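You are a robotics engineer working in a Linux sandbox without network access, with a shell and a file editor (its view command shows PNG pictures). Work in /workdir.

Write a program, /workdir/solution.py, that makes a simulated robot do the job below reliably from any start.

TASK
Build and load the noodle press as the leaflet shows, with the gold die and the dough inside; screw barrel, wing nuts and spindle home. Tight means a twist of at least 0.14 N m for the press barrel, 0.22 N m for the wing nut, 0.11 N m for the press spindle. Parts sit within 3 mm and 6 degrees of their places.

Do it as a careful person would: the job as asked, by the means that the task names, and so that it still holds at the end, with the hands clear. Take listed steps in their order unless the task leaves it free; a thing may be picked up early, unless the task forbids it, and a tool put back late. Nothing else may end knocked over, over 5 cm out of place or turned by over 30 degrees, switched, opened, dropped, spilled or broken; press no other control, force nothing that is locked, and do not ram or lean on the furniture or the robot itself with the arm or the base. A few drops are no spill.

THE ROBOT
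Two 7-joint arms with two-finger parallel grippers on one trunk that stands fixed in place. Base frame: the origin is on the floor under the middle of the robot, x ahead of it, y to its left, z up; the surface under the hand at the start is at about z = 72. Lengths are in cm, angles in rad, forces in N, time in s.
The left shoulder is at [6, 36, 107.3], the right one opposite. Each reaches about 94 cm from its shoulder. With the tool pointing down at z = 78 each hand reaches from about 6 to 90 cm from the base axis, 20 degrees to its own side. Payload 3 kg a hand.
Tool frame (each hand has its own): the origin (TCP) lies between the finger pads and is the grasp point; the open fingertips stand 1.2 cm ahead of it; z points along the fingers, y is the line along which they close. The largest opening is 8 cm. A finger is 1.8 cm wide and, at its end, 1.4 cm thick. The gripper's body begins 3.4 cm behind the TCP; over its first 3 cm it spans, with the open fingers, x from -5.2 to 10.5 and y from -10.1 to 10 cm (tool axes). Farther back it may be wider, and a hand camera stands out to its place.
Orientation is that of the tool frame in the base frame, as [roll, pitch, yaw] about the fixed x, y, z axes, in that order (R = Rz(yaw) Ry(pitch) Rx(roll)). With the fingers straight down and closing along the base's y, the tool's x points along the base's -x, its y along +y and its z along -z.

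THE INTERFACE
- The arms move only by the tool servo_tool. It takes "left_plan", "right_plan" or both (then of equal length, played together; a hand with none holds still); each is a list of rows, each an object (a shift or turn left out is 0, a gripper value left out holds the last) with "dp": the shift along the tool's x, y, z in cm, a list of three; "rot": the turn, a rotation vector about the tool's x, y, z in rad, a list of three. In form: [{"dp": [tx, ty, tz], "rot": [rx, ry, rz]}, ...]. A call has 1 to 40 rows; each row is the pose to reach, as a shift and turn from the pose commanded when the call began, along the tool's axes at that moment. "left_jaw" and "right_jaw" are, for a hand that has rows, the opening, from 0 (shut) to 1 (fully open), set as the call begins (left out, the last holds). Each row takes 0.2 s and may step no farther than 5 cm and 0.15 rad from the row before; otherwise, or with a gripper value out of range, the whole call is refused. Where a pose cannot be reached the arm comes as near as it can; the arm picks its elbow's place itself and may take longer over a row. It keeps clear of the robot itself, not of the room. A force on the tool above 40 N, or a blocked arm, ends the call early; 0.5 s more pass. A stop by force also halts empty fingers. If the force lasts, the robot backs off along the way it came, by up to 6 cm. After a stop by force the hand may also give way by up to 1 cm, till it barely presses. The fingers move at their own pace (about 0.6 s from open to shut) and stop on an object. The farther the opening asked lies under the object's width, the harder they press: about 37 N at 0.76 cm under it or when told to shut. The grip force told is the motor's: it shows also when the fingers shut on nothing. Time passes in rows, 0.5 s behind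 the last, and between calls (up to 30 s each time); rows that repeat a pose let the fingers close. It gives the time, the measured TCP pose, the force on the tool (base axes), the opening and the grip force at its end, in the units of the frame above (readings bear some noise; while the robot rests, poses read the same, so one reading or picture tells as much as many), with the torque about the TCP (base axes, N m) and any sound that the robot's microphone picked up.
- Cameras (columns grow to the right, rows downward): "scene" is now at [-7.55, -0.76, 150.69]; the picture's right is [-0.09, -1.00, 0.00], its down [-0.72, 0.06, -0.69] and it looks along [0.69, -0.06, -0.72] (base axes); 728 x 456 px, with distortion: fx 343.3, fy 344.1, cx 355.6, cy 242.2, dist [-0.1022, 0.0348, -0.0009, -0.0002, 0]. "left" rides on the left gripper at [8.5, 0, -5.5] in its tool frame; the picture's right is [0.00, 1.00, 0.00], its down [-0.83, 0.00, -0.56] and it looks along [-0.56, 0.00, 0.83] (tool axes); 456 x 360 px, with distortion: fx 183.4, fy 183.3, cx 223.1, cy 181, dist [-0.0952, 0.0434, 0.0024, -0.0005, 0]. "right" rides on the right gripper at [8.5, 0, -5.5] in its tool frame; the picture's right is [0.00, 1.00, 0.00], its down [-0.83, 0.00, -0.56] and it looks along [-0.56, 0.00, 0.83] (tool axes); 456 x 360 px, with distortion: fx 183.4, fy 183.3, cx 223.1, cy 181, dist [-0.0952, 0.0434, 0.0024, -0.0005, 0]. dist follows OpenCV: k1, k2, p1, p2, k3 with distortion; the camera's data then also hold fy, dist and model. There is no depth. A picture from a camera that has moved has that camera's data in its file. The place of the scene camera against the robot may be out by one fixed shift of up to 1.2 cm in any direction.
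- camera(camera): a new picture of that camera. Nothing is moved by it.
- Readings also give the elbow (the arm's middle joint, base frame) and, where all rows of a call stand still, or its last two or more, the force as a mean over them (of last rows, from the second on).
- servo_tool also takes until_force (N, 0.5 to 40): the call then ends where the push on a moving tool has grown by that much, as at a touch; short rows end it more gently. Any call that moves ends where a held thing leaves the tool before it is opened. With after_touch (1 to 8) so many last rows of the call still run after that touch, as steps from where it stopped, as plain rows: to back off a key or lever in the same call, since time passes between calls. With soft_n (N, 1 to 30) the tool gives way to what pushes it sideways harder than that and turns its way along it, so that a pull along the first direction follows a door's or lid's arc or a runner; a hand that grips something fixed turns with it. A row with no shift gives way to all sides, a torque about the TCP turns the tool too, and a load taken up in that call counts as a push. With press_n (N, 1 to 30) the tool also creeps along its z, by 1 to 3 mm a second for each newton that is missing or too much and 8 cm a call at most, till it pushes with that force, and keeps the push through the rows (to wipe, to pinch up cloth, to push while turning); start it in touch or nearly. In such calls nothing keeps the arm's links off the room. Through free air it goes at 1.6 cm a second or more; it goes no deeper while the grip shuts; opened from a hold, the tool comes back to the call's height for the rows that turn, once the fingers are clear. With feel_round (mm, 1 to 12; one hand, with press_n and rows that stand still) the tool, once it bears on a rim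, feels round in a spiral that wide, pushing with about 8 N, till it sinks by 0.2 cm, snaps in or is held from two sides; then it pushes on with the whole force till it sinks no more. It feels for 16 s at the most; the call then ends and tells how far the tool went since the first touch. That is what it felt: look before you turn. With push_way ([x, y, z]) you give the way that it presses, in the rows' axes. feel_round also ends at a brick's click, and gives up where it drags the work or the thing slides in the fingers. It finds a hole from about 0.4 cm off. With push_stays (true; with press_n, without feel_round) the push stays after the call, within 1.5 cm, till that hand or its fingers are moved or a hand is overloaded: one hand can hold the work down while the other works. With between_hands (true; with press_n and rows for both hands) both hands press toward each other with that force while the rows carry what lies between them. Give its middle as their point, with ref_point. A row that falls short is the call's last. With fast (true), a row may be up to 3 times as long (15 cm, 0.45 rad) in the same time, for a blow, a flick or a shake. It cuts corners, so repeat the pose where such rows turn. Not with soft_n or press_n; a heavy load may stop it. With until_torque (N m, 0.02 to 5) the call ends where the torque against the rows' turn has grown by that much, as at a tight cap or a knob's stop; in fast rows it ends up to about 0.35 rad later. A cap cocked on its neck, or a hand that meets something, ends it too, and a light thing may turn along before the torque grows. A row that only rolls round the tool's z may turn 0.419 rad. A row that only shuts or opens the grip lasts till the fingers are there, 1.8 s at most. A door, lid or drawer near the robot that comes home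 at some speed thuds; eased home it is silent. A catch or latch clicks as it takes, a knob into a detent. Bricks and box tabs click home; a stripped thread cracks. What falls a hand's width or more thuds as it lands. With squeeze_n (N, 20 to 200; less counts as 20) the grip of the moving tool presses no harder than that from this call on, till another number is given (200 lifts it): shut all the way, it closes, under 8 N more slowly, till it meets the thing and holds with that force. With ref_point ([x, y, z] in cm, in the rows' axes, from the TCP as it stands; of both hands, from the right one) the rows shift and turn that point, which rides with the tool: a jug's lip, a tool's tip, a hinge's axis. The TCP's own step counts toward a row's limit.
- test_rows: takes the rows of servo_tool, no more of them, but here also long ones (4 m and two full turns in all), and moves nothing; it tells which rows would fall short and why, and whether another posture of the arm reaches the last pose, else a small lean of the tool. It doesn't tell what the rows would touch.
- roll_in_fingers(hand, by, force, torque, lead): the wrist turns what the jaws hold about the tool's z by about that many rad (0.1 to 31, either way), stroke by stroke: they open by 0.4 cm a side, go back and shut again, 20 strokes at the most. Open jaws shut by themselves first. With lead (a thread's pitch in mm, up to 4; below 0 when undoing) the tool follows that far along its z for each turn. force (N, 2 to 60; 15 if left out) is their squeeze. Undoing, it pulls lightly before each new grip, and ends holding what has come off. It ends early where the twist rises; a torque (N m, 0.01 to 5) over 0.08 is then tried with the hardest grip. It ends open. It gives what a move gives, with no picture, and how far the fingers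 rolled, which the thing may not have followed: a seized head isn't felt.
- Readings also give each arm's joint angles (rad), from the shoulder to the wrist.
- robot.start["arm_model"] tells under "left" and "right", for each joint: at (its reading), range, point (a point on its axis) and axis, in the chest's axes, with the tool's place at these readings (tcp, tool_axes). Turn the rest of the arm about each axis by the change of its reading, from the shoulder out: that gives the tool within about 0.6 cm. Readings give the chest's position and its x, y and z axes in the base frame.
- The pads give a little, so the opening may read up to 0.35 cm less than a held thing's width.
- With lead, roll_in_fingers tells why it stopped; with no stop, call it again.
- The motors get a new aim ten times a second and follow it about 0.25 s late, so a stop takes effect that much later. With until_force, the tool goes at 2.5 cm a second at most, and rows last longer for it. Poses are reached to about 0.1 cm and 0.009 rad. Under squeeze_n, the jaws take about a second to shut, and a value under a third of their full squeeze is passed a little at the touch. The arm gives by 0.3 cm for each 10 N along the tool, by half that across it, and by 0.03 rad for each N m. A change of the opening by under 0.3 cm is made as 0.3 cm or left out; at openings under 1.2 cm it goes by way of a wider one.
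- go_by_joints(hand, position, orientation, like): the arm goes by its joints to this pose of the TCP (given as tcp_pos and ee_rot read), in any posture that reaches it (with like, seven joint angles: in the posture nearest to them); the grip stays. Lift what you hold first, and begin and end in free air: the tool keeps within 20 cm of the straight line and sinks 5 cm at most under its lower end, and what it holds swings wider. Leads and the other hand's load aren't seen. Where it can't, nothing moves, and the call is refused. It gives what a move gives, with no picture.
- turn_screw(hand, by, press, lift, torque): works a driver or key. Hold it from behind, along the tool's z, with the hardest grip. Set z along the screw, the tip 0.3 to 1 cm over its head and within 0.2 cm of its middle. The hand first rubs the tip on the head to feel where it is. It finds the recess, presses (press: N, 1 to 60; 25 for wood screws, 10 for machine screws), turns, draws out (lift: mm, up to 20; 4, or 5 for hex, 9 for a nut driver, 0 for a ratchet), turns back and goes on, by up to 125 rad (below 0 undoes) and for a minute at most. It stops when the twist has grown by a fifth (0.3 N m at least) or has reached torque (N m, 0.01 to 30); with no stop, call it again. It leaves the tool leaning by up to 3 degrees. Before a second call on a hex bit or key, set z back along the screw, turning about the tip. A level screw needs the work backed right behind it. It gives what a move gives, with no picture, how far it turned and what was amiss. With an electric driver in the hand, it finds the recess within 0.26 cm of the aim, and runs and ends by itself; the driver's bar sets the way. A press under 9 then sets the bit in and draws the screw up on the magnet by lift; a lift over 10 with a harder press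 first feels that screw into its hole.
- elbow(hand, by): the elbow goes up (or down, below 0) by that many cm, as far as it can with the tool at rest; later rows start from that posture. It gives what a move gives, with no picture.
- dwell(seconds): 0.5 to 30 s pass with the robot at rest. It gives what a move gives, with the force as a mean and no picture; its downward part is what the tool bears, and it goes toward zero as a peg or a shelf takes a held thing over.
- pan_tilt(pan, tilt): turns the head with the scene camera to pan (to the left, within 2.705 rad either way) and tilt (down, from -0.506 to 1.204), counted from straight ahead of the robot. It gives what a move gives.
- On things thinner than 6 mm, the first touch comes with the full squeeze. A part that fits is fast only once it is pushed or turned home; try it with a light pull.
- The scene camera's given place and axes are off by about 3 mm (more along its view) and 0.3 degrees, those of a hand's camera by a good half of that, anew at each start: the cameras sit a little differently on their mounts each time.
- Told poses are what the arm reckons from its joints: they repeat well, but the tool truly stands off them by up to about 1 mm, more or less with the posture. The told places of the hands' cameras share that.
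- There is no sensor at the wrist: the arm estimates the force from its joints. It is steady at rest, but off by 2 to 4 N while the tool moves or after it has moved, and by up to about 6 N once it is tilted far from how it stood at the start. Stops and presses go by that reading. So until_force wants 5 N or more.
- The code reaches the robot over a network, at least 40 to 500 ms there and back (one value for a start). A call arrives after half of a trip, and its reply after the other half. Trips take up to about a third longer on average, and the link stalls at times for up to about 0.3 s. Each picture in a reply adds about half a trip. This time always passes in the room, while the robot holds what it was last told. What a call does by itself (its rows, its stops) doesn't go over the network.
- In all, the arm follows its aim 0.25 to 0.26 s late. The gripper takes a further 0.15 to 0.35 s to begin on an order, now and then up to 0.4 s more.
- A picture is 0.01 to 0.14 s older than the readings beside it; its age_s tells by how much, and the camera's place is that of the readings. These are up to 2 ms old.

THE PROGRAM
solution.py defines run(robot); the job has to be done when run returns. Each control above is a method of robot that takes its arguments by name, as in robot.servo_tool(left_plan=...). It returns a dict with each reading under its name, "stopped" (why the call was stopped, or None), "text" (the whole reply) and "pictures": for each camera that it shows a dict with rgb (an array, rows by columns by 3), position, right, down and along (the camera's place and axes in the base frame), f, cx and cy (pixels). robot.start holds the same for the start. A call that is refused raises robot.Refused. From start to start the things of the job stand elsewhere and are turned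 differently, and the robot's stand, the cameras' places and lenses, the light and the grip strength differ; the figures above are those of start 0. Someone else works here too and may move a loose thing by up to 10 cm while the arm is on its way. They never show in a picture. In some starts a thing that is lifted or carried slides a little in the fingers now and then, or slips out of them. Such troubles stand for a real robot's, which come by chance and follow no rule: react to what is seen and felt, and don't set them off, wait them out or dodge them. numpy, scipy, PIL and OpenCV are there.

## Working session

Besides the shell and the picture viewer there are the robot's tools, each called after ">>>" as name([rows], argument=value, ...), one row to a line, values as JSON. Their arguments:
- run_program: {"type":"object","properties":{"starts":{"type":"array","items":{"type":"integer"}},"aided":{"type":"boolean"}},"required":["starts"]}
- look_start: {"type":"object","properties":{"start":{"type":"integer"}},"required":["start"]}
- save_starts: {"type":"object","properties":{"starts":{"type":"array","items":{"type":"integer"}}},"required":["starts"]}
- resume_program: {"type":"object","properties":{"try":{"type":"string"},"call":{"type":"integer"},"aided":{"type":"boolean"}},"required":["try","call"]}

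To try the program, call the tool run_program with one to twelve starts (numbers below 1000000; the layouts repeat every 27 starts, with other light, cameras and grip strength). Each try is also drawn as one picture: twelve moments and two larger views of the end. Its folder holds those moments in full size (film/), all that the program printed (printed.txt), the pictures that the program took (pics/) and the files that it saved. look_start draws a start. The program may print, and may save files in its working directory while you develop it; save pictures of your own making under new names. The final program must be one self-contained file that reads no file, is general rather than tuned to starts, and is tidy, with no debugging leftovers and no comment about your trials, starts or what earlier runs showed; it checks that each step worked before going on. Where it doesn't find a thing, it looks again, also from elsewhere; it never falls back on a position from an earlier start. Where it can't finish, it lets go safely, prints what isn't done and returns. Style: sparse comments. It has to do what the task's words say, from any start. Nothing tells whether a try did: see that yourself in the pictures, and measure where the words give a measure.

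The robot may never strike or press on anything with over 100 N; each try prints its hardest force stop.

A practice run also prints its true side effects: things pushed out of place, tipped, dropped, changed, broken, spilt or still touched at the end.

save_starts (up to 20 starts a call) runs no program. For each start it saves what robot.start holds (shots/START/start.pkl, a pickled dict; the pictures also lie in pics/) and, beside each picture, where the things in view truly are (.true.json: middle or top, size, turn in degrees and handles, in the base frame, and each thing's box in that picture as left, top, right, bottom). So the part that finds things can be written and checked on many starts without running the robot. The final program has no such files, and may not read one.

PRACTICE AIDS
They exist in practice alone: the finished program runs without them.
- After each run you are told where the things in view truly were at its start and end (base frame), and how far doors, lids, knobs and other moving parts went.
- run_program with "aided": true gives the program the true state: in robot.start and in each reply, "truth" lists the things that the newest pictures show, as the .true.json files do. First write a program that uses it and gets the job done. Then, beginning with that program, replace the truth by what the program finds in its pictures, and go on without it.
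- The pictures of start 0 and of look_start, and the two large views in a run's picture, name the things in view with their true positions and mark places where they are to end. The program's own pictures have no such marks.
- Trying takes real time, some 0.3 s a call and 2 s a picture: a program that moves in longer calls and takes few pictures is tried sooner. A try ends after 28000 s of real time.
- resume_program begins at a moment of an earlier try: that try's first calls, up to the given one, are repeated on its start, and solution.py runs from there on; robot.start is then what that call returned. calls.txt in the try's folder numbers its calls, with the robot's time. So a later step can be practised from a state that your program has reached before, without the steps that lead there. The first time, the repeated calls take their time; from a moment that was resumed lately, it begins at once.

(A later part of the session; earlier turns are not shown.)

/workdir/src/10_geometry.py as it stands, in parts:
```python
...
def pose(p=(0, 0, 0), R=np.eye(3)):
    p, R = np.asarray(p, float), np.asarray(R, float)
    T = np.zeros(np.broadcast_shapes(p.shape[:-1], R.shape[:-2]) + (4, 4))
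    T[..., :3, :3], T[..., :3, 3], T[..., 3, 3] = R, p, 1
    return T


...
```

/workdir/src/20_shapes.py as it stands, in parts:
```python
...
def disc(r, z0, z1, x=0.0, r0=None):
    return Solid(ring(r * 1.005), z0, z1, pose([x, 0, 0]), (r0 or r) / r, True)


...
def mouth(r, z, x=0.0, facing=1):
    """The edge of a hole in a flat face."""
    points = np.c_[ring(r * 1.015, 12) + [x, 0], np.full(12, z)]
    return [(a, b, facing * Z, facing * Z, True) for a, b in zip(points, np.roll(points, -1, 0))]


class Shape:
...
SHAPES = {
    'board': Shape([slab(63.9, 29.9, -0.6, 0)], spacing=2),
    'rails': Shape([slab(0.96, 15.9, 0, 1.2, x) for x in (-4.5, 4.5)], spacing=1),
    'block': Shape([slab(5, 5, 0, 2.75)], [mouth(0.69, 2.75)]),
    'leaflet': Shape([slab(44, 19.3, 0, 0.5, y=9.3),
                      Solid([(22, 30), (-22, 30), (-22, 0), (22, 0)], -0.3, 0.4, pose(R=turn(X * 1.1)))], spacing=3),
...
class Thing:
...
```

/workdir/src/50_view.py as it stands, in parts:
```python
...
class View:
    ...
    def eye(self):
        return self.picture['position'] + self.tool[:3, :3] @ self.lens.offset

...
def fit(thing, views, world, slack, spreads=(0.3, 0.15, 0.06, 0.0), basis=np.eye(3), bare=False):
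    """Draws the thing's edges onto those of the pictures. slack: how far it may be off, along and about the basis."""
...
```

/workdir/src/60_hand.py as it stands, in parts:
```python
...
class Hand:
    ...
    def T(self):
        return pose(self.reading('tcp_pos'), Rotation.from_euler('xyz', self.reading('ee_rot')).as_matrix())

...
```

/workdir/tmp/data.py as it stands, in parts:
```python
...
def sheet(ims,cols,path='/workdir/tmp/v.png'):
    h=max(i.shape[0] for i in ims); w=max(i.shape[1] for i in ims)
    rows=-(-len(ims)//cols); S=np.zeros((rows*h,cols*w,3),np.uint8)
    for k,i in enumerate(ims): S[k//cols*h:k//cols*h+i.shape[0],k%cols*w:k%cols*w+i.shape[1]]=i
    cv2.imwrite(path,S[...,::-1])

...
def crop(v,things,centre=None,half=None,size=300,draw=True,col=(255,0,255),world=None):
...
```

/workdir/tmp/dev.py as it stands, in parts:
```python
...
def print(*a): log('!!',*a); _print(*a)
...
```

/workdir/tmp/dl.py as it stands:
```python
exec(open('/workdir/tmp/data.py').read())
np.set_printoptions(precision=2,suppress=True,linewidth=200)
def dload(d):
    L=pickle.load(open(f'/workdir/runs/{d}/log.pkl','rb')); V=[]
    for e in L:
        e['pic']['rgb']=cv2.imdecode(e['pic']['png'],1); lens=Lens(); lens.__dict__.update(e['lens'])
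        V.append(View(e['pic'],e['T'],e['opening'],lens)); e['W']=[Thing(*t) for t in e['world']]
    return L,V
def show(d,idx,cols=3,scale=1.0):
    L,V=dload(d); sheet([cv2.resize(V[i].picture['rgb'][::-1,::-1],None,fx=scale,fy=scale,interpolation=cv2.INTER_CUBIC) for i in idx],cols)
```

```bash
cd /workdir && ls runs/033_start6 runs/025_start43; cat runs/033_start6/printed.txt | cut -c1-190; echo; cat runs/025_start43/printed.txt | cut -c1-260 | head -40; cat runs/025_start43/calls.txt | tail -20
```

```text
runs/025_start43:
a0.pkl
a0.png
a1.pkl
a1.png
a2.pkl
a2.png
a3.pkl
a3.png
calls.txt
film
film.png
pics
printed.txt
solution.py

runs/033_start6:
calls.txt
film
film.png
log.pkl
pics
printed.txt
solution.py
states.pkl
  24 #18 v7 survey bridge 1.04 [81.92 18.42 74.54] t0 y-90.0 ERR [-0.08 -0.08 -0.06] t0 y-90
  24 #18 v7 survey yoke 1.08 [64.04 15.49 73.77] t6 y0.4 ERR [-0.16 -0.11 -0.03] t6 y-180
  24 #18 v7 survey cup 1.15 [ 66.59 -18.49  74.4 ] t0 ERR [-0.11 -0.09  0.  ] t0
  24 #18 v7 survey piston 0.91 [ 74.64 -29.77  74.1 ] t0 ERR [-0.06 -0.07  0.  ] t0
  24 #18 v7 survey die 1.05 [68.49 11.45 73.1 ] t0 ERR [-0.11 -0.15  0.  ] t0
  24 #18 v7 survey spindle 0.47 [ 85.34 -24.42  74.53] t90 ERR [-0.16 -0.02  0.03] t90
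  24 #18 v7 survey ribbon die 1.07 [63.91 21.91 73.1 ] t0 ERR [-0.09 -0.09  0.  ] t0
  24 #18 v7 survey barrel 0.88 [ 75.4  -18.27  75.5 ] t0 ERR [-0.1  -0.07  0.  ] t0
  24 #18 v7 survey dough 0.87 [ 64.61 -38.92  73.6 ] t0 ERR [ 0.01 -0.02  0.  ] t0
  24 #18 v7 survey nut 0.69 [63.85  5.81 73.42] t90 ERR [-0.15 -0.09  0.02] t90
  24 #18 v7 survey nut 0.63 [ 59.13 -36.3   72.88] t89 ERR [-0.07 -0.    0.08] t90
== cup at call 18
  56 #20 v8 look cup 1.03 [ 66.72 -18.51  74.4 ] t0 ERR [ 0.02 -0.11  0.  ] t0
  59 #22 v9 look cup 0.99 [ 66.71 -18.47  74.4 ] t0 ERR [ 0.01 -0.07  0.  ] t0
  59 #22 v9 both cup 1.01 [ 66.73 -18.49  74.4 ] t0 ERR [ 0.03 -0.09  0.  ] t0
  59 #22 v9 move cup 0.75 [ 66.73 -18.49  74.4 ] t0 right hold((0, 0, 0), 5.5, 'seat') False
  67 #25 v9 grip cup 5.71 20.20 [ 0.   -0.    0.02]
  73 #28 v10 held cup 0.60 [77.34 -2.92 78.87] t1 ERR [-0.06  0.08  0.07] t0 107.36 [ 0.06 -0.01 -0.05]
  73 #28 v10 stand stand 0.73 [77.48 -3.02 72.59] t0 y-89.7 ERR [-0.02 -0.02] t0 y-90 291.28
  75 #30 v11 held cup 0.53 [77.4  -2.95 76.61] t0 ERR [-0.1   0.15  0.01] t2 107.48 [ 0.12 -0.02  0.12]
  75 #30 v11 stand stand 0.60 [77.48 -3.   72.6 ] t0 y-89.7 ERR [-0.02  0.  ] t0 y-90 249.94
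  80 #33 v11 lower cup 0.31 [77.53 -2.93 75.71] t0 [0. 0. 0.] [-0.5, 0.2, 0.7]
  83 #36 v12 seated cup 0.00 [77.48 -3.   75.4 ] t0 ERR [-0.22  0.1   0.  ] t0
  85 #38 v13 seated cup 0.00 [77.48 -3.   75.4 ] t0 ERR [-0.22  0.1   0.  ] t0
== bridge at call 38
  95 #41 v14 look bridge 0.98 [81.95 18.55 74.61] t0 y-90.0 ERR [-0.05  0.05  0.01] t0 y-90
  98 #43 v15 look bridge 0.96 [81.95 18.52 74.62] t0 y-90.0 ERR [-0.05  0.02  0.02] t0 y-90
  98 #43 v15 both bridge 0.97 [81.95 18.53 74.62] t0 y-90.0 ERR [-0.05  0.03  0.02] t0 y-90
  98 #43 v15 move bridge 0.00 [81.95 18.53 74.62] t0 y-90.0 left hold((0, -2.03, 0), 1.75, 'seat') False
 106 #46 v15 grip bridge 1.77 42.40 [ 0.02  0.09 -0.02]
 111 #49 v16 held bridge 0.71 [77.51 -2.96 94.58] t0 y-88.5 ERR [ 0.01  0.04 -0.02] t0 y-88 161.46 [ 0.04 -0.08  0.07]
 111 #49 v16 stand stand 0.00 [77.48 -3.   72.6 ] t0 y-89.7 ERR [-0.02  0.  ] t0 y-90 0.00
 113 #51 v17 held bridge 0.72 [77.48 -2.91 92.45] t0 y-89.5 ERR [-0.02  0.09  0.05] t0 y-89 161.58 [0.11 0.03 0.19]
 113 #51 v17 stand stand 0.00 [77.48 -3.   72.6 ] t0 y-89.7 ERR [-0.02  0.  ] t0 y-90 0.00
 120 #56 v17 lower bridge 8.74 [77.46 -2.99 88.74] t0 y-89.5 [0. 0. 0.] [-0.5, 1.6, -0.9]
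 127 #62 v17 lower bridge 8.77 [77.64 -2.95 88.77] t0 y-89.5 [0.14 0.   0.  ] [0.9, 0.9, -0.1]
 133 #67 v17 lower bridge 8.74 [77.62 -2.87 88.74] t0 y-89.5 [0.07 0.12 0.  ] [0.7, 0.2, -3.1]
 144 #73 v17 lower bridge -0.22 [77.4  -2.96 79.78] t0 y-89.6 [-0.07  0.12  0.  ] [0.3, -0.1, 0.1]
 147 #76 v18 seated bridge 0.00 [77.48 -3.   80.  ] t0 y-89.7 ERR [0.08 0.   0.  ] t0 y-90
 149 #78 v19 seated bridge 0.00 [77.48 -3.   80.  ] t0 y-89.7 ERR [0.08 0.   0.  ] t0 y-90
== die at call 78
 160 #81 v20 look die 1.03 [68.6  11.46 73.1 ] t0 ERR [ 0.   -0.14  0.  ] t0
 163 #83 v21 look die 0.96 [68.57 11.43 73.1 ] t0 ERR [-0.03 -0.17  0.  ] t0
 163 #83 v21 both die 1.00 [68.58 11.44 73.1 ] t0 ERR [-0.02 -0.16  0.  ] t0
 163 #83 v21 move die 3.46 [68.58 11.44 73.1 ] t0 right hold((0, 0, 0), 3.6, 'seat') False
 170 #86 v21 grip die 3.45 42.00 [ 0.05 -0.04  0.01]
 175 #89 v22 held die 0.61 [77.6  -2.82 84.23] t1 ERR [-0.   -0.02 -0.07] t0 38.82 [-0.12 -0.02  0.11]
 175 #89 v22 stand stand 0.69 [77.46 -3.   72.6 ] t0 y-89.8 ERR [-0.04  0.  ] t0 y-90 163.61
 177 #91 v23 held die 0.61 [77.49 -2.95 82.03] t0 ERR [-0.01  0.05 -0.17] t1 38.83 [-0.1  -0.    0.06]
 177 #91 v23 stand stand 0.78 [77.46 -3.01 72.64] t0 y-89.7 ERR [-0.04 -0.01] t0 y-90 106.90
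 181 #93 v23 lower die 0.13 [77.49 -3.04 80.83] t0 [0. 0. 0.] [-0.1, -2.5, 0.7]
 184 #96 v24 seated die 0.00 [77.46 -3.01 80.7 ] t0 ERR [-0.04  0.09  0.  ] t0
 186 #98 v25 seated die 0.00 [77.46 -3.01 80.7 ] t0 ERR [-0.04  0.09  0.  ] t0
== barrel at call 98
 189 #100 v26 look barrel 0.91 [ 75.54 -18.24  75.5 ] t0 ERR [ 0.04 -0.04  0.  ] t0
 192 #102 v27 look barrel 0.83 [ 75.55 -18.22  75.5 ] t0 ERR [ 0.05 -0.02  0.  ] t0
 192 #102 v27 both barrel 0.87 [ 75.54 -18.23  75.5 ] t0 ERR [ 0.04 -0.03  0.  ] t0
 192 #102 v27 move barrel 2.25 [ 75.54 -18.23  75.5 ] t0 right hold((0, 0, 0), 4.0, 'seat') False
 200 #105 v27 grip barrel 4.06 42.20 [-0.01  0.01 -0.05]
 205 #108 v28 held barrel 0.67 [77.47 -3.01 87.29] t0 ERR [-0.03 -0.01 -0.01] t1 162.38 [0.02 0.   0.06]
 205 #108 v28 stand stand 0.75 [77.48 -3.   72.66] t0 y-89.8 ERR [-0.02  0.  ] t0 y-90 220.06
 207 #110 v29 held barrel 0.68 [77.46 -3.02 85.  ] t0 ERR [ 0.06 -0.02 -0.1 ] t0 160.85 [-0.03  0.01  0.01]
 207 #110 v29 stand stand 0.73 [77.49 -3.   72.55] t0 y-89.7 ERR [-0.01  0.  ] t0 y-90 149.22
 211 #112 v29 lower barrel 0.38 [77.45 -3.   83.48] t0 [0. 0. 0.] [0.2, -1.0, 2.8]
 211 #112 v29 sweep barrel 2.73 0.43
 222 #117 v29 stroke barrel 0.00 0.01 4.06 [0.7, -1.6, 0.4]
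 233 #122 v29 stroke barrel 1.00 -0.07 3.94 [-2.5, -0.2, 0.6]
 244 #127 v29 stroke barrel 2.00 -0.02 4.06 [-3.5, -1.8, 0.6]
 255 #132 v29 stroke barrel 3.00 0.01 4.03 [0.7, 1.0, 0.5]
 265 #136 v29 stroke barrel 4.00 -0.06 4.03 [0.9, 0.3, -0.2]
 276 #141 v29 stroke barrel 5.00 -0.03 4.09 [-0.2, -0.3, 0.3]
 288 #148 v29 stroke barrel 6.00 -0.06 3.94 [-0.2, 0.1, -1.1]
 298 #152 v29 stroke barrel 7.00 -0.02 4.06 [0.6, -1.4, 2.4]
 308 #156 v29 stroke barrel 8.00 0.09 4.06 [-0.2, 0.8, 1.5]
 319 #161 v29 stroke barrel 9.00 -0.05 4.06 [-0.4, 2.3, 2.4]
 332 #168 v29 stroke barrel 10.00 0.16 4.06 [1.3, -0.1, 0.4]
 346 #175 v29 stroke barrel 11.00 0.13 4.06 [-0.9, 3.9, 0.6]
 357 #180 v29 stroke barrel 12.00 0.08 4.06 [-0.4, 0.1, -0.2]
 358 #181 v29 more barrel 0.18
 359 #182 v29 more barrel 0.11
 360 #183 v29 more barrel 0.10
 363 #186 v30 seated barrel 0.00 [77.49 -3.   83.1 ] t0 ERR [-0.01  0.    0.  ] t0
 364 #188 v31 seated barrel 0.00 [77.49 -3.   83.1 ] t0 ERR [-0.01  0.    0.  ] t0
== dough at call 188
 369 #190 v32 look dough 0.87 [ 64.66 -38.96  73.6 ] t0 ERR [ 0.06 -0.06  0.  ] t0
 372 #192 v33 look dough 0.81 [ 64.66 -38.94  73.6 ] t0 ERR [ 0.06 -0.04  0.  ] t0
 372 #192 v33 both dough 0.84 [ 64.66 -38.95  73.6 ] t0 ERR [ 0.06 -0.05  0.  ] t0
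 372 #192 v33 move dough 0.75 [ 64.66 -38.95  73.6 ] t0 right hold((0, 0, 0), 2.75, 'seat') False
   > stop: stopped in row 4 (right hand): the held thing left the tool; the commanded pose is now the measured one
 381 #195 v33 grip dough 2.44 0.40 [-0.06 -0.03  0.  ]
dough: the fingers did not close on the dough as planned
 408 #214 v41 survey yoke 1.08 [64.03 15.51 73.79] t6 y0.5 ERR [-0.07 -0.09 -0.01] t6 y-180
 408 #214 v41 survey piston 0.90 [ 74.69 -29.76  74.1 ] t0 ERR [-0.01 -0.06  0.  ] t0
 408 #214 v41 survey spindle 0.37 [ 85.37 -24.42  74.53] t90 ERR [-0.13 -0.02  0.03] t90
 408 #214 v41 survey ribbon die 1.08 [63.93 21.91 73.1 ] t0 ERR [-0.07 -0.09  0.  ] t0
 408 #214 v41 survey dough 0.62 [ 64.3  -38.92  73.6 ] t0 ERR [-0.3  -0.02  0.  ] t0
 408 #214 v41 survey nut 0.78 [64.2   5.89 73.42] t90 ERR [-0.1  -0.11  0.02] t90
 408 #214 v41 survey nut 0.62 [72.3  -9.42 74.62] t90 ERR [  8.   -15.42   1.22] t90
== dough at call 214
 431 #217 v42 look dough 0.60 [ 64.3  -38.96  73.6 ] t0 ERR [-0.3  -0.06  0.  ] t0
 434 #219 v43 look dough 0.57 [ 64.37 -38.94  73.6 ] t0 ERR [-0.23 -0.04  0.  ] t0
 434 #219 v43 both dough 0.58 [ 64.34 -38.95  73.6 ] t0 ERR [-0.26 -0.05  0.  ] t0
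 434 #219 v43 move dough 0.75 [ 64.34 -38.95  73.6 ] t0 right hold((0, 0, 0), 2.75, 'seat') False
 443 #222 v43 grip dough 2.49 0.00 [ 0.07 -0.06 -0.03]
dough: the fingers did not close on the dough as planned

wall 17:56:53
r fine 3 e=[ 0.04 -0.01  0.  ] [77.59, -14.9, 93.2] F [-0.2, -1.1, -1.4] T [0.15, 0.11, -0.25] o 3.74 25.0 t 591.5
r go e=[0.04 0.03 0.1 ] [-0.002 -0.     0.   ] [77.57, -14.86, 92.08] F [0.8, -0.9, 0.4] T [0.18, -0.16, -0.06] o 3.74 25.8 t 594.2
   > stopped in row 9 (right hand): the force on the tool changed by as much as was asked; the commanded pose now lies on the row's line, as far along as the tool got
r feel [77.57, -14.86, 92.06] F [0.2, -1.6, -1.0] T [0.02, -0.25, -0.26] o 3.76 25.0 t 600.0
   > the right tool went since the first touch: [-0.01, 0.0, -0.01]
   > stopped in row 3 (right hand): it sank and bears again, or is held from two sides; the commanded pose is now the measured one
wall 22.729830741882324
r roll [77.44, -14.87, 92.04] F [-0.9, 0.1, -1.2] T [-0.22, 0.04, -0.09] o 5.76 0.1 t 608.2
   > fingers rolled: 3.142
   > strokes: 2
[-3.138, 0.009, -2.988]
    q [0.316, 0.771, -0.038, 1.309, 0.026, 1.052, 0.122] [32.7, -27.61, 124.21]
wall 40.36898851394653
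  truth a0 wing [77.6, -15.0, 91.2] -81.0 0 [90.1, 92.2]
wall 41.509790658950806
r roll [77.45, -14.92, 91.84] F [-1.4, -1.1, -1.5] T [0.12, -0.12, -0.07] o 5.76 0.1 t 638.9
   > fingers rolled: 6.283
   > strokes: 4
[-3.135, 0.009, -2.99]
    q [0.284, 0.777, 0.005, 1.304, -0.014, 1.054, 0.143] [32.91, -28.1, 124.0]
wall 99.9479296207428
  truth a1 wing [77.6, -15.0, 91.0] -81.0 0 [90.0, 92.1]
wall 101.92368221282959
r roll [77.53, -14.81, 91.41] F [0.5, -1.2, -0.4] T [0.01, 0.05, -0.3] o 5.76 0.0 t 706.6
   > fingers rolled: 17.453
   > strokes: 7
[3.131, 0.003, 1.525]
    q [0.468, 0.801, -0.255, 1.3, 0.201, 1.056, 1.806] [32.19, -25.1, 123.49]
wall 222.57013964653015
  truth a2 wing [77.6, -15.0, 90.7] -2.0 0 [89.6, 91.7]
wall 224.99072885513306
r roll [77.54, -14.9, 90.8] F [-0.2, -1.2, 0.1] T [0.05, 0.04, 0.04] o 1.56 25.2 t 780.2
   > fingers rolled: 12.636
   > strokes: 6
   > stopped: the grip shut on nothing
[-3.131, -0.005, -2.006]
    q [0.134, 0.808, 0.218, 1.299, -0.194, 1.052, -0.754] [33.92, -30.4, 123.31]
wall 366.0667290687561
  truth a3 wing [77.6, -15.0, 90.4] 34.0 0 [89.4, 91.5]
364 581.4 s camera
365 583.3 s servo_tool
366 586.9 s servo_tool
367 588.0 s servo_tool
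368 588.1 s camera
369 588.2 s camera
370 589.1 s servo_tool
371 589.9 s servo_tool
372 590.7 s servo_tool
373 591.5 s servo_tool
374 594.2 s servo_tool
375 600.0 s servo_tool
376 608.2 s roll_in_fingers
377 608.3 s camera
378 638.9 s roll_in_fingers
379 639.0 s camera
380 706.6 s roll_in_fingers
381 706.7 s camera
382 780.2 s roll_in_fingers
383 780.3 s camera
```

```bash
cd /workdir && cat > tmp/t.py <<'E'
exec(open('/workdir/tmp/dl.py').read())
L,V=dload('033_start6')
ims=[]
for i in (10,11,12,13,18,24,30,31):
    v=V[i]; T=[Thing(k,T) for tag,k,T in L[i]['notes'] if tag in('held','seated')]
    ims.append(crop(v,T[-1:],size=420))
sheet(ims,4)
print([ (t['name'],t['size']) for t in L[13]['truth']])
E
python3 tmp/t.py
```

```text
[('press bridge', [17.6, 5.8, 1.6]), ('round-hole die', [3.6, 3.6, 1.0]), ('noodle cup', [5.8, 5.5, 3.6]), ('noodle dough roll', [3.0, 2.9, 3.2]), ('piston', [3.2, 3.2, 3.0]), ('press yoke', [17.6, 3.0, 1.2]), ('press barrel', [5.3, 5.3, 5.8]), ('wing nut', [3.8, 1.7, 2.1]), ('wing nut', [3.8, 1.7, 2.1]), ('press spindle', [4.5, 3.9, 6.3]), ('press stand', [20.0, 11.0, 18.3]), ('noodle press kit board', [64.0, 30.0, 3.4]), ('noodle press leaflet', [42.0, 19.3, 26.5]), ('ribbon die', [3.6, 3.6, 1.0])]
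```

View /workdir/tmp/v.png

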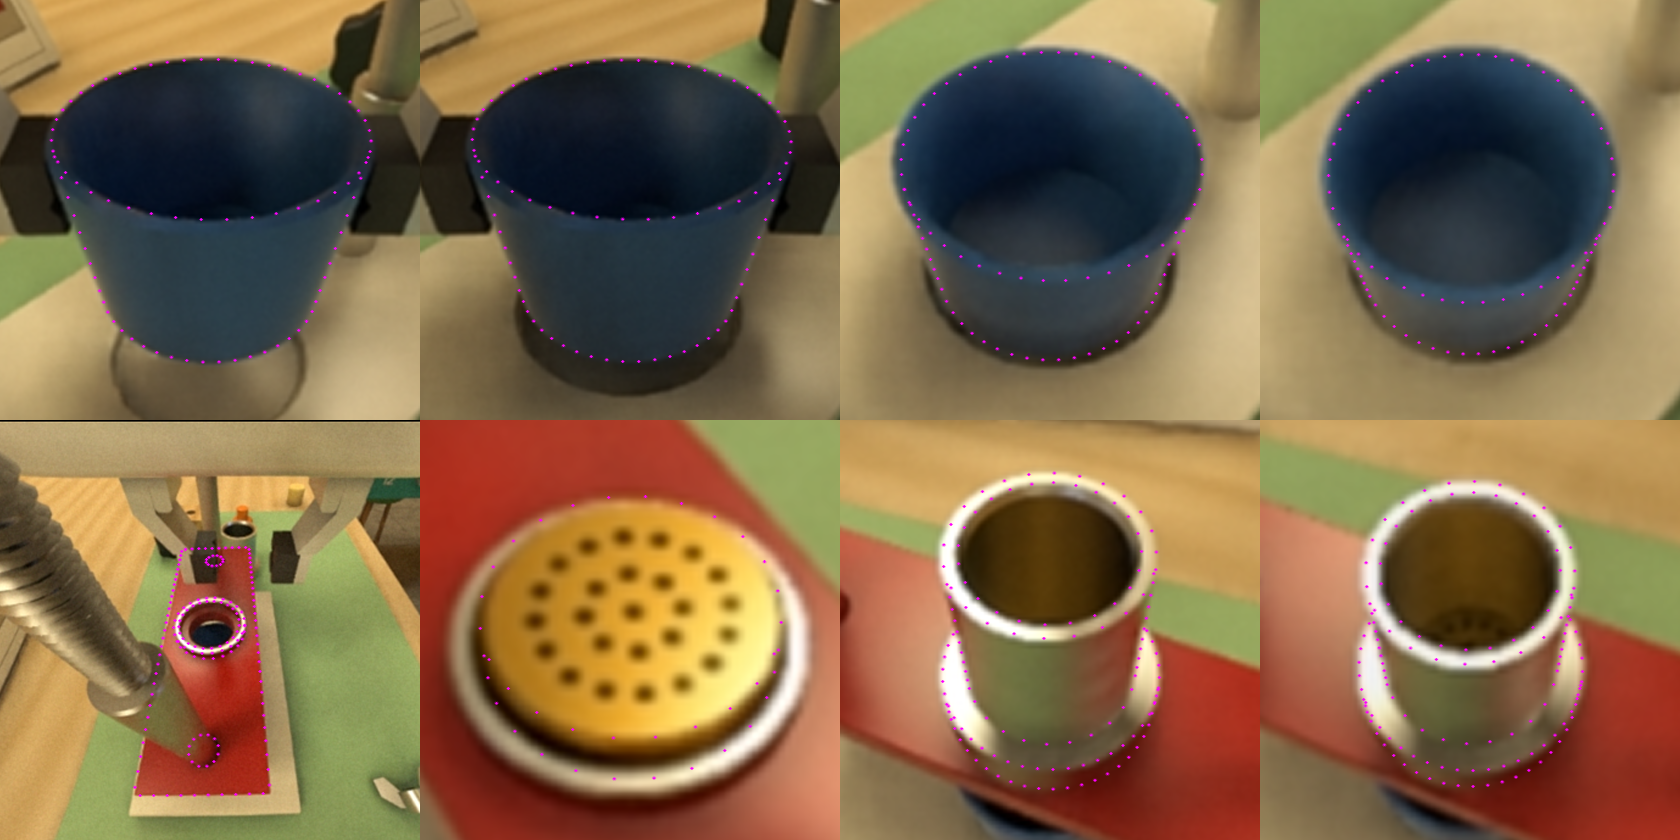

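```bash
cd /workdir && sed -n '/== cup/,$p' runs/033_start14/printed.txt | cut -c1-170 | head -48; cat > tmp/t.py <<'E'
exec(open('/workdir/tmp/dl.py').read())
def tr(e,name): 
    return [np.array(t['centre']) for t in e['truth'] if t['name']==name]
for r_in,r_out,r0,zt in [(None,2.76,2.5,1.8),(2.56,2.76,2.5,1.8),(2.6,2.8,2.5,1.8),(2.56,2.8,2.5,1.8),(2.62,2.84,2.5,1.8),(2.58,2.8,2.46,1.75),(2.6,2.84,2.46,1.75),(2.62,2.86,2.5,1.75)]:
    SHAPES['cup']=Shape([disc(r_out,-1.8,zt,r0=r0)],[mouth(r_in/1.015,zt)] if r_in else ())
    out=[];sh=[]
    for d in ('033_start6','033_start14','033_start17'):
        L,V=dload(d)
        for e,v in zip(L,V):
            for tag,k,T in e['notes']:
                if k=='cup' and tag in('held','seated','look'):
                    c=tr(e,'noodle cup')
                    if not c: continue
                    W=[w for w in e['W'] if w.kind!='cup']
                    t0=Thing('cup',pose(c[0],np.eye(3)))
                    f=fit(t0,[v],W,[0.25,0.04,0.1,0.005,0.03,0.05] if tag=='held' else [.3,.3,0.02,0,0,0],basis=e['T'][:3,:3])
                    out.append((tag,e['T'][:3,:3].T@(f.thing.p-c[0]),f.share))
    print(r_in,r_out,r0,zt)
    for tag in('look','held','seated'):
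        E=np.array([o[1] for o in out if o[0]==tag]); print('   ',tag,len(E),'mean',E.mean(0),'sd',E.std(0),'share %.2f'%np.mean([o[2] for o in out if o[0]==tag]))
E
python3 tmp/t.py
```

```text
== cup at call 18
  52 #20 v8 look cup 1.02 [ 58.03 -35.83  74.38] t13 ERR [-0.17  0.07  0.08] t11
  53 #22 v9 look cup 1.05 [ 58.05 -35.76  74.39] t13 ERR [-0.15  0.14  0.09] t11
  53 #22 v9 both cup 1.03 [ 58.05 -35.8   74.35] t13 ERR [-0.15  0.1   0.05] t11
  53 #22 v9 move cup 1.59 [ 58.05 -35.8   74.35] t13 right hold((0, 0, 0), 5.5, 'seat') [ 62.96 -29.1   75.4 ]
  60 #25 v9 grip cup 5.51 19.40 [ 0.05 -0.06  0.03]
  71 #32 v10 look cup 1.03 [ 62.91 -29.19  74.4 ] t0 ERR [-0.09 -0.09  0.  ] t0
  73 #34 v11 look cup 0.99 [ 62.81 -29.16  74.4 ] t0 ERR [-0.19 -0.06  0.  ] t0
  73 #34 v11 both cup 1.01 [ 62.87 -29.17  74.4 ] t0 ERR [-0.13 -0.07  0.  ] t0
  73 #34 v11 move cup 0.75 [ 62.87 -29.17  74.4 ] t0 right hold((0, 0, 0), 5.5, 'seat') False
  80 #37 v11 grip cup 5.46 19.30 [ 0.01 -0.06 -0.01]
  86 #40 v12 held cup 0.64 [77.38 -3.04 78.93] t2 ERR [-0.12 -0.04 -0.07] t0 111.94 [ 0.09  0.01 -0.01]
  86 #40 v12 stand stand 0.71 [77.34 -2.96 72.59] t0 y-89.9 ERR [-0.16  0.04] t0 y-90 287.38
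  87 #42 v13 held cup 0.56 [77.27 -2.93 76.7 ] t0 ERR [-0.23 -0.13 -0.  ] t2 113.58 [-0.    0.03 -0.04]
  87 #42 v13 stand stand 0.60 [77.3  -2.94 72.58] t0 y-89.9 ERR [-0.2   0.06] t0 y-90 252.50
  91 #45 v13 lower cup 0.04 [77.33 -2.92 75.44] t0 [0. 0. 0.] [1.0, -1.1, 4.7]
  93 #48 v14 seated cup 0.00 [77.3  -2.94 75.4 ] t0 ERR [-0.2  -0.04  0.  ] t0
  95 #50 v15 seated cup 0.00 [77.3  -2.94 75.4 ] t0 ERR [-0.2  -0.04  0.  ] t0
== bridge at call 50
 104 #53 v16 look bridge 0.99 [81.97 18.5  74.6 ] t0 y-90.0 ERR [-0.03  0.   -0.  ] t0 y-90
 107 #55 v17 look bridge 0.96 [81.99 18.51 74.62] t0 y-90.0 ERR [-0.01  0.01  0.02] t0 y-90
 107 #55 v17 both bridge 0.98 [81.99 18.51 74.62] t0 y-90.0 ERR [-0.01  0.01  0.02] t0 y-90
 107 #55 v17 move bridge 0.00 [81.99 18.51 74.62] t0 y-90.0 left hold((0, -2.03, 0), 1.75, 'seat') False
 115 #58 v17 grip bridge 1.77 28.90 [-0.02  0.02 -0.04]
 119 #61 v18 held bridge 0.75 [77.23 -2.96 94.65] t0 y-89.6 ERR [ 0.03  0.04 -0.05] t0 y-90 151.31 [0.01 0.01 0.06]
 119 #61 v18 stand stand 0.96 [77.3  -3.01 72.6 ] t0 y-90.0 ERR [-0.2  -0.01] t0 y-90 22.12
 120 #63 v19 held bridge 0.73 [77.35 -3.   92.53] t0 y-90.1 ERR [0.05 0.   0.03] t0 y-90 150.02 [ 0.01 -0.03  0.01]
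 120 #63 v19 stand stand 0.97 [77.47 -2.98 72.6 ] t0 y-90.0 ERR [-0.03  0.02] t0 y-90 27.10
 128 #65 v19 lower bridge 2.33 [77.42 -2.96 82.33] t0 y-89.9 [0. 0. 0.] [1.3, -1.7, -6.4]
 133 #71 v19 lower bridge 2.68 [77.56 -3.02 82.68] t0 y-90.0 [0.14 0.   0.  ] [-2.2, 0.7, -5.2]
 138 #77 v19 lower bridge 3.18 [77.54 -2.93 83.18] t0 y-90.0 [0.07 0.12 0.  ] [0.1, -2.8, -4.7]
 143 #83 v19 lower bridge 3.45 [77.41 -2.9  83.45] t0 y-90.1 [-0.07  0.12  0.  ] [5.9, -3.6, -7.8]
 149 #89 v19 lower bridge 3.75 [77.31 -2.92 83.75] t0 y-89.9 [-0.14  0.    0.  ] [-4.4, 4.1, -5.2]
 154 #95 v19 lower bridge 4.14 [77.44 -3.15 84.14] t0 y-90.0 [-0.07 -0.12  0.  ] [0.7, 1.4, -4.9]
 157 #99 v19 lower bridge 4.51 [77.51 -3.1  84.51] t0 y-90.0 [ 0.07 -0.12  0.  ] [-3.8, 1.9, -3.1]
 162 #105 v19 lower bridge 4.64 [77.62 -3.05 84.64] t0 y-90.1 [0.28 0.   0.  ] [-6.5, 0.3, -7.3]
 167 #111 v19 lower bridge 5.16 [77.6  -2.92 85.16] t0 y-90.2 [0.23 0.16 0.  ] [-3.0, 0.0, -2.1]
 172 #117 v19 lower bridge 5.76 [77.57 -2.87 85.76] t0 y-90.2 [0.09 0.27 0.  ] [-1.1, -0.3, -4.5]
 178 #123 v19 lower bridge 6.01 [77.4  -2.72 86.01] t1 y-90.2 [-0.09  0.27  0.  ] [3.8, -3.7, -6.2]
 183 #129 v19 lower bridge 6.18 [77.32 -2.68 86.18] t1 y-89.8 [-0.23  0.16  0.  ] [1.5, 1.2, -5.7]
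 188 #135 v19 lower bridge 6.63 [77.22 -2.83 86.63] t0 y-89.7 [-0.28  0.    0.  ] [-1.5, -0.2, -3.6]
 193 #141 v19 lower bridge 7.08 [77.37 -3.08 87.08] t0 y-90.2 [-0.23 -0.16  0.  ] [0.9, 0.6, -3.2]
 198 #147 v19 lower bridge 7.32 [77.33 -3.18 87.32] t1 y-89.6 [-0.09 -0.27  0.  ] [0.8, 1.7, -2.9]
 204 #153 v19 lower bridge 7.32 [77.39 -3.2  87.32] t0 y-89.9 [ 0.09 -0.27  0.  ] [-3.3, 0.9, -6.2]
 207 #157 v19 lower bridge 7.52 [77.61 -3.2  87.52] t0 y-90.0 [ 0.23 -0.16  0.  ] [-5.7, 2.4, -4.7]
bridge: the bridge did not go into its place
 231 #176 v27 survey bridge 0.37 [ 90.4  -17.29  73.49] t0 y-90.3 ERR [ 12.6  -14.09 -16.81] t30 y-93
 231 #176 v27 survey yoke 0.97 [73.01 18.47 74.28] t0 y-90.2 ERR [ 0.01 -0.03 -0.12] t0 y-90
None 2.76 2.5 1.8
    look 8 mean [ 0.04 -0.1  -0.01] sd [0.17 0.04 0.01] share 0.51
    held 6 mean [ 0.13  0.02 -0.07] sd [0.07 0.04 0.1 ] share 0.60
    seated 6 mean [ 0.09  0.02 -0.01] sd [0.12 0.08 0.01] share 0.50
2.56 2.76 2.5 1.8
    look 8 mean [ 0.12 -0.09 -0.01] sd [0.09 0.05 0.01] share 0.36
    held 6 mean [ 0.16  0.03 -0.04] sd [0.06 0.04 0.09] share 0.45
    seated 6 mean [ 0.25  0.04 -0.01] sd [0.05 0.06 0.01] share 0.39
2.6 2.8 2.5 1.8
    look 8 mean [ 0.12 -0.07 -0.01] sd [0.11 0.05 0.01] share 0.44
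    held 6 mean [ 0.14  0.04 -0.02] sd [0.07 0.05 0.09] share 0.48
    seated 6 mean [ 0.21  0.04 -0.01] sd [0.04 0.07 0.  ] share 0.46
2.56 2.8 2.5 1.8
    look 8 mean [ 0.13 -0.07 -0.01] sd [0.11 0.05 0.01] share 0.43
    held 6 mean [ 0.14  0.04 -0.01] sd [0.07 0.05 0.09] share 0.49
    seated 6 mean [ 0.22  0.04 -0.01] sd [0.04 0.07 0.01] share 0.47
2.62 2.84 2.5 1.8
    look 8 mean [ 0.1  -0.07 -0.  ] sd [0.11 0.05 0.01] share 0.48
    held 6 mean [0.1  0.04 0.02] sd [0.07 0.06 0.09] share 0.51
    seated 6 mean [0.17 0.04 0.  ] sd [0.03 0.07 0.  ] share 0.47
2.58 2.8 2.46 1.75
    look 8 mean [ 0.13 -0.07 -0.01] sd [0.12 0.05 0.01] share 0.43
    held 6 mean [ 0.22  0.04 -0.1 ] sd [0.07 0.05 0.09] share 0.51
    seated 6 mean [ 0.19  0.04 -0.01] sd [0.04 0.07 0.01] share 0.45
2.6 2.84 2.46 1.75
    look 8 mean [ 0.11 -0.07 -0.01] sd [0.13 0.05 0.01] share 0.47
    held 6 mean [ 0.18  0.03 -0.06] sd [0.07 0.05 0.09] share 0.52
    seated 6 mean [ 0.16  0.04 -0.  ] sd [0.03 0.07 0.  ] share 0.49
2.62 2.86 2.5 1.75
    look 8 mean [ 0.08 -0.07 -0.  ] sd [0.12 0.05 0.01] share 0.48
    held 6 mean [ 0.11  0.03 -0.02] sd [0.07 0.05 0.09] share 0.52
    seated 6 mean [0.14 0.04 0.  ] sd [0.02 0.07 0.01] share 0.48
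```

```bash
cd /workdir && cat > tmp/t.py <<'E'
exec(open('/workdir/tmp/dl.py').read())
D=[]
for d in ('033_start6','033_start14','033_start17'):
    L,V=dload(d)
    for e,v in zip(L,V):
        for tag,k,T in e['notes']:
            c=[t for t in e['truth'] if t['name']=='noodle cup']
            if k=='cup' and tag in('held','seated','look') and c and c[0]['tilt']<3:
                D.append((tag,v,np.array(c[0]['centre']),[w for w in e['W'] if w.kind!='cup'],e['T'][:3,:3]))
def ev(p,show=False):
    r_in,r_out,r0,zt,z0=p
    SHAPES['cup']=Shape([disc(r_out,z0,zt,r0=r0)],[mouth(r_in/1.015,zt)])
    out=[]
    for tag,v,c,W,R in D:
        f=fit(Thing('cup',pose(c)),[v],W,[0.25,0.04,0.1,0.005,0.03,0.05] if tag=='held' else [.3,.3,0.02,0,0,0],basis=R)
        out.append((tag,R.T@(f.thing.p-c),f.share))
    if show:
        for tag in('look','held','seated'):
            E=np.array([o[1] for o in out if o[0]==tag]); print('   ',tag,len(E),'mean',E.mean(0),'sd',E.std(0),'share %.2f'%np.mean([o[2] for o in out if o[0]==tag]))
    return np.mean([o[2] for o in out])-0.3*np.mean([abs(o[1][0]) for o in out])
p=np.array([2.62,2.86,2.5,1.8,-1.8]); b=ev(p)
for step in (0.08,0.04,0.02):
    imp=True
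    while imp:
        imp=False
        for i in range(5):
            for s in(-1,1):
                q=p.copy(); q[i]+=s*step; c=ev(q)
                if c>b+1e-3: p,b,imp=q,c,True
    print(step,p,b)
ev(p,True)
E
time python3 tmp/t.py
```

```text
0.08 [ 2.62  2.86  2.5   1.8  -1.8 ] 0.4945892017300057
0.04 [ 2.62  2.86  2.5   1.76 -1.88] 0.49934903687616417
0.02 [ 2.62  2.86  2.5   1.74 -1.88] 0.5008252447559848
    look 6 mean [ 0.06 -0.05 -0.01] sd [0.11 0.01 0.01] share 0.54
    held 6 mean [ 0.07  0.04 -0.02] sd [0.07 0.06 0.09] share 0.52
    seated 4 mean [0.12 0.05 0.  ] sd [0.02 0.08 0.  ] share 0.51
real	0m10.695s
user	0m10.775s
sys	0m0.108s
```

```bash
cd /workdir && grep -l "until_torque" runs/0[12]*/solution.py; for r in 017 018 019 020; do echo "== $r"; grep -v "^    q\|^wall\|^\[" runs/${r}_start43/printed.txt | cut -c1-170 | tail -32; done
```

```text
runs/015_start43/solution.py
runs/016_start43/solution.py
runs/024_start43/solution.py
runs/027_start43/solution.py
runs/028_start43/solution.py
== 017
r jaw [67.84, -16.21, 75.57] F [0.0, -0.9, -0.6] T [0.0, 0.13, -0.14] o 2.74 0.1 t 359.0
  truth d1 noodle dough roll [67.9, -16.3, 74.2] 102.0 0
r  [67.84, -16.26, 96.99] F [-0.3, -0.5, -1.2] T [-0.09, 0.0, -0.16] o 2.68 0.1 t 362.5
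   > heard: thud
  truth d2 noodle dough roll [67.9, -16.3, 74.2] 102.0 0
  truth d3 noodle dough roll [67.9, -16.3, 74.2] 102.0 0
r fine 3 e=[-7.06 -5.87 -9.41] [80.27, -5.39, 94.58] F [1.2, -0.6, -1.5] T [0.23, 0.2, -0.08] o 2.68 0.0 t 371.8
   > right hand out of reach, approached as far as the arm can: row 1 (row 1: the arm is stretched; short by 3.5 cm and 0.0 rad)
  truth d4 noodle dough roll [67.9, -16.3, 74.2] 102.0 0
  truth d4 press barrel [77.6, -7.9, 83.1] -178.0 0
r go e=[ 0.    0.05 -0.02] [0.    0.002 0.   ] [80.27, -5.34, 92.66] F [0.4, -1.1, -0.5] T [0.11, 0.05, -0.01] o 2.68 0.2 t 374.6
  truth d5 noodle dough roll [67.9, -16.3, 74.2] 102.0 0
  truth d5 press barrel [77.6, -7.9, 83.1] -178.0 0
r jaw [80.28, -5.33, 92.67] F [0.5, -1.2, -0.4] T [0.12, 0.05, 0.0] o 4.18 0.1 t 376.6
  truth d6 noodle dough roll [67.9, -16.3, 74.2] 102.0 0
  truth d6 press barrel [77.6, -7.9, 83.1] -178.0 0
  truth p0 piston [74.8, -32.7, 74.1] -163.0 0
r fine 2 e=[ 0.01 -0.03 -0.02] [74.81, -32.73, 78.08] F [-0.9, -1.1, -1.1] T [0.16, -0.07, -0.17] o 4.98 0.1 t 385.5
r fine 1 e=[-0.04  0.01  0.03] [74.76, -32.69, 75.73] F [-0.8, -1.4, -1.6] T [0.08, -0.12, -0.28] o 4.98 0.0 t 387.2
r jaw [74.76, -32.68, 75.73] F [-0.6, -1.4, -1.5] T [0.07, -0.12, -0.28] o 1.68 18.0 t 389.7
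  truth p1 piston [74.8, -32.8, 74.1] -163.0 0
r  [74.79, -32.62, 96.93] F [-0.4, -1.9, -2.0] T [0.17, -0.08, -0.17] o 1.68 17.7 t 392.6
  truth p2 piston [77.6, -7.9, 88.3] -73.0 0
r fine 0 e=[-0.02  0.02  0.01] [77.52, -7.84, 89.69] F [-0.6, -1.2, -1.8] T [0.23, -0.16, -0.1] o 1.68 17.2 t 397.6
r go e=[-0.01  0.04  0.02] [-0.    -0.001 -0.   ] [77.53, -7.82, 87.2] F [-2.0, -0.8, 0.6] T [-0.02, 0.02, -0.21] o 1.68 17.9 t 400.8
  truth p3 noodle dough roll [67.9, -16.3, 74.2] 102.0 0
  truth p3 piston [77.6, -7.9, 85.6] -73.0 0
  truth p3 press barrel [77.6, -7.9, 83.1] -178.0 0
r jaw [77.53, -7.82, 87.19] F [-1.9, -0.6, 0.0] T [-0.01, 0.0, -0.25] o 4.18 0.1 t 402.8
  truth p4 noodle dough roll [67.9, -16.3, 74.2] 102.0 0
  truth p4 piston [77.6, -7.9, 82.7] -74.0 0
  truth p4 press barrel [77.6, -7.9, 83.1] -178.0 0
== 018
r  [74.78, -32.69, 96.91] F [-1.5, -1.8, -1.6] T [0.31, -0.29, -0.28] o 1.68 17.6 t 388.8
  truth p2 piston [77.6, -8.0, 88.3] -73.0 0
r fine 0 e=[-0.05  0.   -0.05] [77.55, -7.79, 89.64] F [0.7, -2.2, -1.0] T [0.26, 0.0, -0.29] o 1.68 17.3 t 393.9
r go e=[-0.04 -0.01  0.09] [-0.002 -0.002 -0.013] [77.56, -7.8, 87.28] F [-1.0, -1.5, 1.5] T [-0.06, -0.08, -0.01] o 1.68 17.0 t 397.1
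  truth p3 noodle dough roll [77.7, -8.0, 82.6] -168.0 0
  truth p3 piston [77.6, -7.9, 85.6] -74.0 0
  truth p3 press barrel [77.6, -7.9, 83.1] -178.0 0
r jaw [77.54, -7.76, 87.13] F [0.2, -0.5, 0.4] T [-0.12, -0.09, -0.09] o 4.18 0.0 t 399.0
  truth p4 noodle dough roll [77.7, -8.0, 82.8] -168.0 0
  truth p4 piston [77.6, -7.9, 85.9] -73.0 0
  truth p4 press barrel [77.6, -7.9, 83.1] -178.0 0
  truth g press yoke [73.0, 13.5, 74.4] -90.0 0
l fine 0 e=[-0.02 -0.01 -0.05] [72.98, 13.49, 77.45] F [-1.3, 0.6, -1.4] T [0.07, -0.14, 0.01] o 4.48 0.1 t 408.1
l jaw [73.02, 13.55, 74.98] F [-0.9, 0.6, -0.9] T [-0.08, -0.3, 0.11] o 2.98 25.6 t 412.3
  truth y0 press yoke [73.0, 13.5, 83.4] -90.0 0
l go e=[-0.01  0.02  0.83] [ 0.002 -0.     0.002] [62.99, -3.98, 73.83] F [-0.5, 0.5, 0.0] T [0.01, 0.04, -0.02] o 2.98 25.1 t 419.5
   > stopped in row 9 (left hand): the force on the tool changed by as much as was asked; the commanded pose now lies on the row's line, as far along as the tool got
l jaw [62.99, -3.98, 73.84] F [-0.1, -0.1, 0.4] T [0.02, 0.01, 0.0] o 4.48 0.0 t 421.3
  truth g press yoke [63.0, -4.0, 73.2] -90.0 0
r fine 1 e=[-0.01  0.   -0.01] [62.99, -4.0, 76.39] F [-1.1, 0.3, -0.3] T [-0.01, -0.04, -0.05] o 4.48 0.0 t 431.5
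r jaw [63.0, -3.66, 73.96] F [-1.6, -1.2, 0.5] T [0.0, -0.22, -0.05] o 2.98 25.4 t 435.8
  truth y1 press yoke [77.6, -8.2, 92.3] -90.0 0
r fine 2 e=[ 0.03 -0.02 -0.  ] [77.57, -7.61, 92.8] F [-0.1, -2.1, -2.8] T [0.39, 0.06, -0.06] o 2.98 25.5 t 443.6
  truth y2 press yoke [77.6, -7.9, 92.1] -90.0 0
  truth y2 press stand [77.6, -8.0, 81.7] -90.0 0
r go e=[-0.04  0.04  0.69] [ 0.002  0.004 -0.013] [77.6, -7.61, 89.53] F [-1.0, -0.7, 0.1] T [-0.02, -0.21, -0.02] o 2.98 24.9 t 448.3
   > stopped in row 19 (right hand): the force on the tool changed by as much as was asked; the commanded pose now lies on the row's line, as far along as the tool got
  truth y3 press yoke [77.6, -7.9, 88.8] -90.0 0
  truth y3 press stand [77.6, -8.0, 81.7] -90.0 0
r jaw [77.6, -7.61, 89.53] F [-1.0, -0.8, 0.1] T [0.06, -0.17, -0.09] o 4.18 0.0 t 450.2
  truth y4 press yoke [77.6, -7.9, 88.8] -90.0 0
  truth y4 press stand [77.6, -8.0, 81.7] -90.0 0
== 019
r go e=[0.14 0.06 0.03] [-0.002 -0.003  0.004] [69.64, -23.04, 74.08] F [-0.1, -1.0, -1.2] T [0.07, -0.01, -0.15] o 3.88 0.2 t 459.1
r jaw [69.62, -23.03, 74.06] F [0.3, -1.1, -1.6] T [0.16, 0.0, -0.08] o 1.56 17.5 t 465.3
  truth a0 wing nut [69.3, 7.4, 73.4] -88.0 90
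  truth a0 wing nut [69.9, -23.3, 73.4] 56.0 91
  truth a1 wing nut [69.3, 7.4, 73.4] -88.0 90
  truth a1 wing nut [69.8, -23.4, 83.3] 56.0 91
r go e=[0.14 0.07 0.55] [0.004 0.    0.006] [62.14, -30.93, 74.05] F [0.3, -1.0, -0.3] T [0.27, -0.11, -0.21] o 1.56 17.8 t 472.0
   > stopped in row 7 (right hand): the force on the tool changed by as much as was asked; the commanded pose now lies on the row's line, as far along as the tool got
r jaw [62.14, -30.93, 74.05] F [0.2, -1.1, -0.5] T [0.26, -0.09, -0.21] o 3.96 0.0 t 474.0
  truth a2 wing nut [69.3, 7.4, 73.4] -88.0 90
  truth a2 wing nut [62.2, -31.3, 73.4] 3.0 90
r go e=[-0.05 -0.04 -0.01] [ 0.001 -0.006 -0.002] [66.12, -31.34, 76.08] F [-1.1, -0.2, -0.7] T [0.06, -0.01, -0.17] o 7.96 0.0 t 483.5
  truth n1 wing nut [69.3, 7.4, 73.4] -88.0 90
  truth n1 wing nut [62.2, -31.3, 73.4] 3.0 90
r go e=[-0.04  0.01  0.02] [-0.006  0.002 -0.008] [65.08, -31.29, 76.36] F [-1.8, -0.5, 1.1] T [0.06, -0.06, -0.2] o 7.96 0.0 t 492.6
  truth n2 wing nut [69.3, 7.4, 73.4] -88.0 90
  truth n2 wing nut [62.2, -31.3, 73.4] 3.0 90
r go e=[-0.07 -0.04 -0.  ] [-0.    -0.002 -0.004] [63.28, -31.34, 77.38] F [0.6, 0.5, -1.6] T [-0.12, -0.19, -0.31] o 7.96 0.1 t 501.4
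  truth n3 wing nut [69.3, 7.4, 73.4] -88.0 90
  truth n3 wing nut [62.2, -31.3, 73.4] 3.0 90
r go e=[-0.07  0.   -0.01] [ 0.003  0.    -0.009] [62.13, -28.38, 76.33] F [0.0, -1.2, -0.6] T [0.15, -0.1, -0.2] o 7.96 0.0 t 512.1
  truth n4 wing nut [69.3, 7.4, 73.4] -88.0 90
  truth n4 wing nut [62.2, -31.3, 73.4] 3.0 90
r go e=[-0.05  0.03 -0.03] [-0.005 -0.003 -0.001] [62.15, -30.12, 77.35] F [-2.5, -0.3, 0.5] T [-0.07, -0.29, -0.22] o 7.96 0.1 t 520.7
  truth n5 wing nut [69.3, 7.4, 73.4] -88.0 90
  truth n5 wing nut [62.2, -31.3, 73.4] 3.0 90
r go e=[-0.07 -0.03 -0.04] [-0.001  0.    -0.003] [62.13, -34.25, 76.3] F [-0.7, -0.5, -0.8] T [0.06, -0.02, -0.12] o 7.96 0.1 t 533.6
  truth n6 wing nut [69.3, 7.4, 73.4] -88.0 90
  truth n6 wing nut [62.2, -31.3, 73.4] 3.0 90
r go e=[-0.1  -0.01 -0.04] [-0.002 -0.003 -0.009] [62.1, -32.46, 77.34] F [-0.1, -1.1, -1.0] T [0.0, -0.07, 0.03] o 7.96 0.0 t 542.2
  truth n7 wing nut [69.3, 7.4, 73.4] -88.0 90
  truth n7 wing nut [62.2, -31.3, 73.4] 3.0 90
== 020
 [ 0.67629994  0.05119229  0.73484539]
 [ 0.72690533 -0.20791169 -0.6545085 ]]
r go e=[ 0.03 -0.02  0.06] [ 0.003 -0.002 -0.001] [62.27, -32.12, 82.06] F [-1.8, -1.2, 2.8] T [0.03, -0.21, -0.5] o 5.16 0.1 t 551.6
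r fine 0 e=[ 0.03  0.04 -0.03] [62.27, -32.06, 76.47] F [-2.5, -1.4, 2.4] T [-0.12, -0.36, -0.45] o 5.16 0.0 t 552.6
  truth a0 wing nut [69.3, 7.4, 73.4] -88.0 90
  truth a0 wing nut [62.2, -31.3, 73.4] 3.0 90
r go e=[0.05 0.03 1.1 ] [ 0.004 -0.005 -0.005] [62.29, -32.07, 74.8] F [-2.4, -1.2, 3.3] T [-0.11, -0.28, -0.57] o 5.16 0.1 t 555.7
   > stopped in row 11 (right hand): the force on the tool changed by as much as was asked; the commanded pose now lies on the row's line, as far along as the tool got
r go e=[ 0.    0.   -0.09] [-0.001  0.003  0.002] [62.29, -32.07, 74.81] F [-2.2, -0.8, 2.1] T [-0.08, -0.25, -0.56] o 5.16 0.0 t 556.5
r jaw [62.26, -32.03, 74.89] F [-0.6, -0.8, 2.7] T [-0.09, -0.22, -0.53] o 0.0 16.0 t 559.1
  truth a1 wing nut [69.3, 7.4, 73.4] -88.0 90
  truth a1 wing nut [64.0, -28.9, 73.4] 31.0 90
  truth a2 wing nut [69.3, 7.4, 73.4] -88.0 90
  truth a2 wing nut [64.0, -28.9, 73.4] 31.0 90
r go e=[ 0.03 -0.09 -0.03] [0.002 0.009 0.004] [62.03, -31.09, 83.97] F [-0.3, -3.1, -1.3] T [0.17, 0.11, -0.06] o 0.0 16.5 t 564.0
  truth a3 wing nut [69.3, 7.4, 73.4] -88.0 90
  truth a3 wing nut [64.0, -28.9, 73.4] 31.0 90
r go e=[-0.05  0.04  0.14] [-0.002  0.005  0.001] [61.95, -30.96, 74.04] F [0.6, -0.9, -2.8] T [-0.19, 0.23, -0.03] o 0.0 15.9 t 569.6
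   > stopped in row 12 (right hand): the force on the tool changed by as much as was asked; the commanded pose now lies on the row's line, as far along as the tool got
  truth a4 wing nut [69.3, 7.4, 73.4] -88.0 90
  truth a4 wing nut [64.3, -28.3, 73.4] 20.0 91
r jaw [61.95, -30.96, 74.05] F [1.2, -1.9, -1.6] T [-0.05, 0.23, -0.08] o 5.16 0.1 t 571.9
  truth a5 wing nut [69.3, 7.4, 73.4] -88.0 90
  truth a5 wing nut [64.4, -28.1, 73.4] 20.0 90
r go e=[ 0.04 -0.07  0.  ] [0.004 0.004 0.006] [62.04, -31.07, 86.0] F [-1.6, -0.3, -0.1] T [0.15, -0.22, -0.15] o 7.96 0.0 t 576.2
  truth a6 wing nut [69.3, 7.4, 73.4] -88.0 90
  truth a6 wing nut [64.4, -28.1, 73.4] 20.0 90
```

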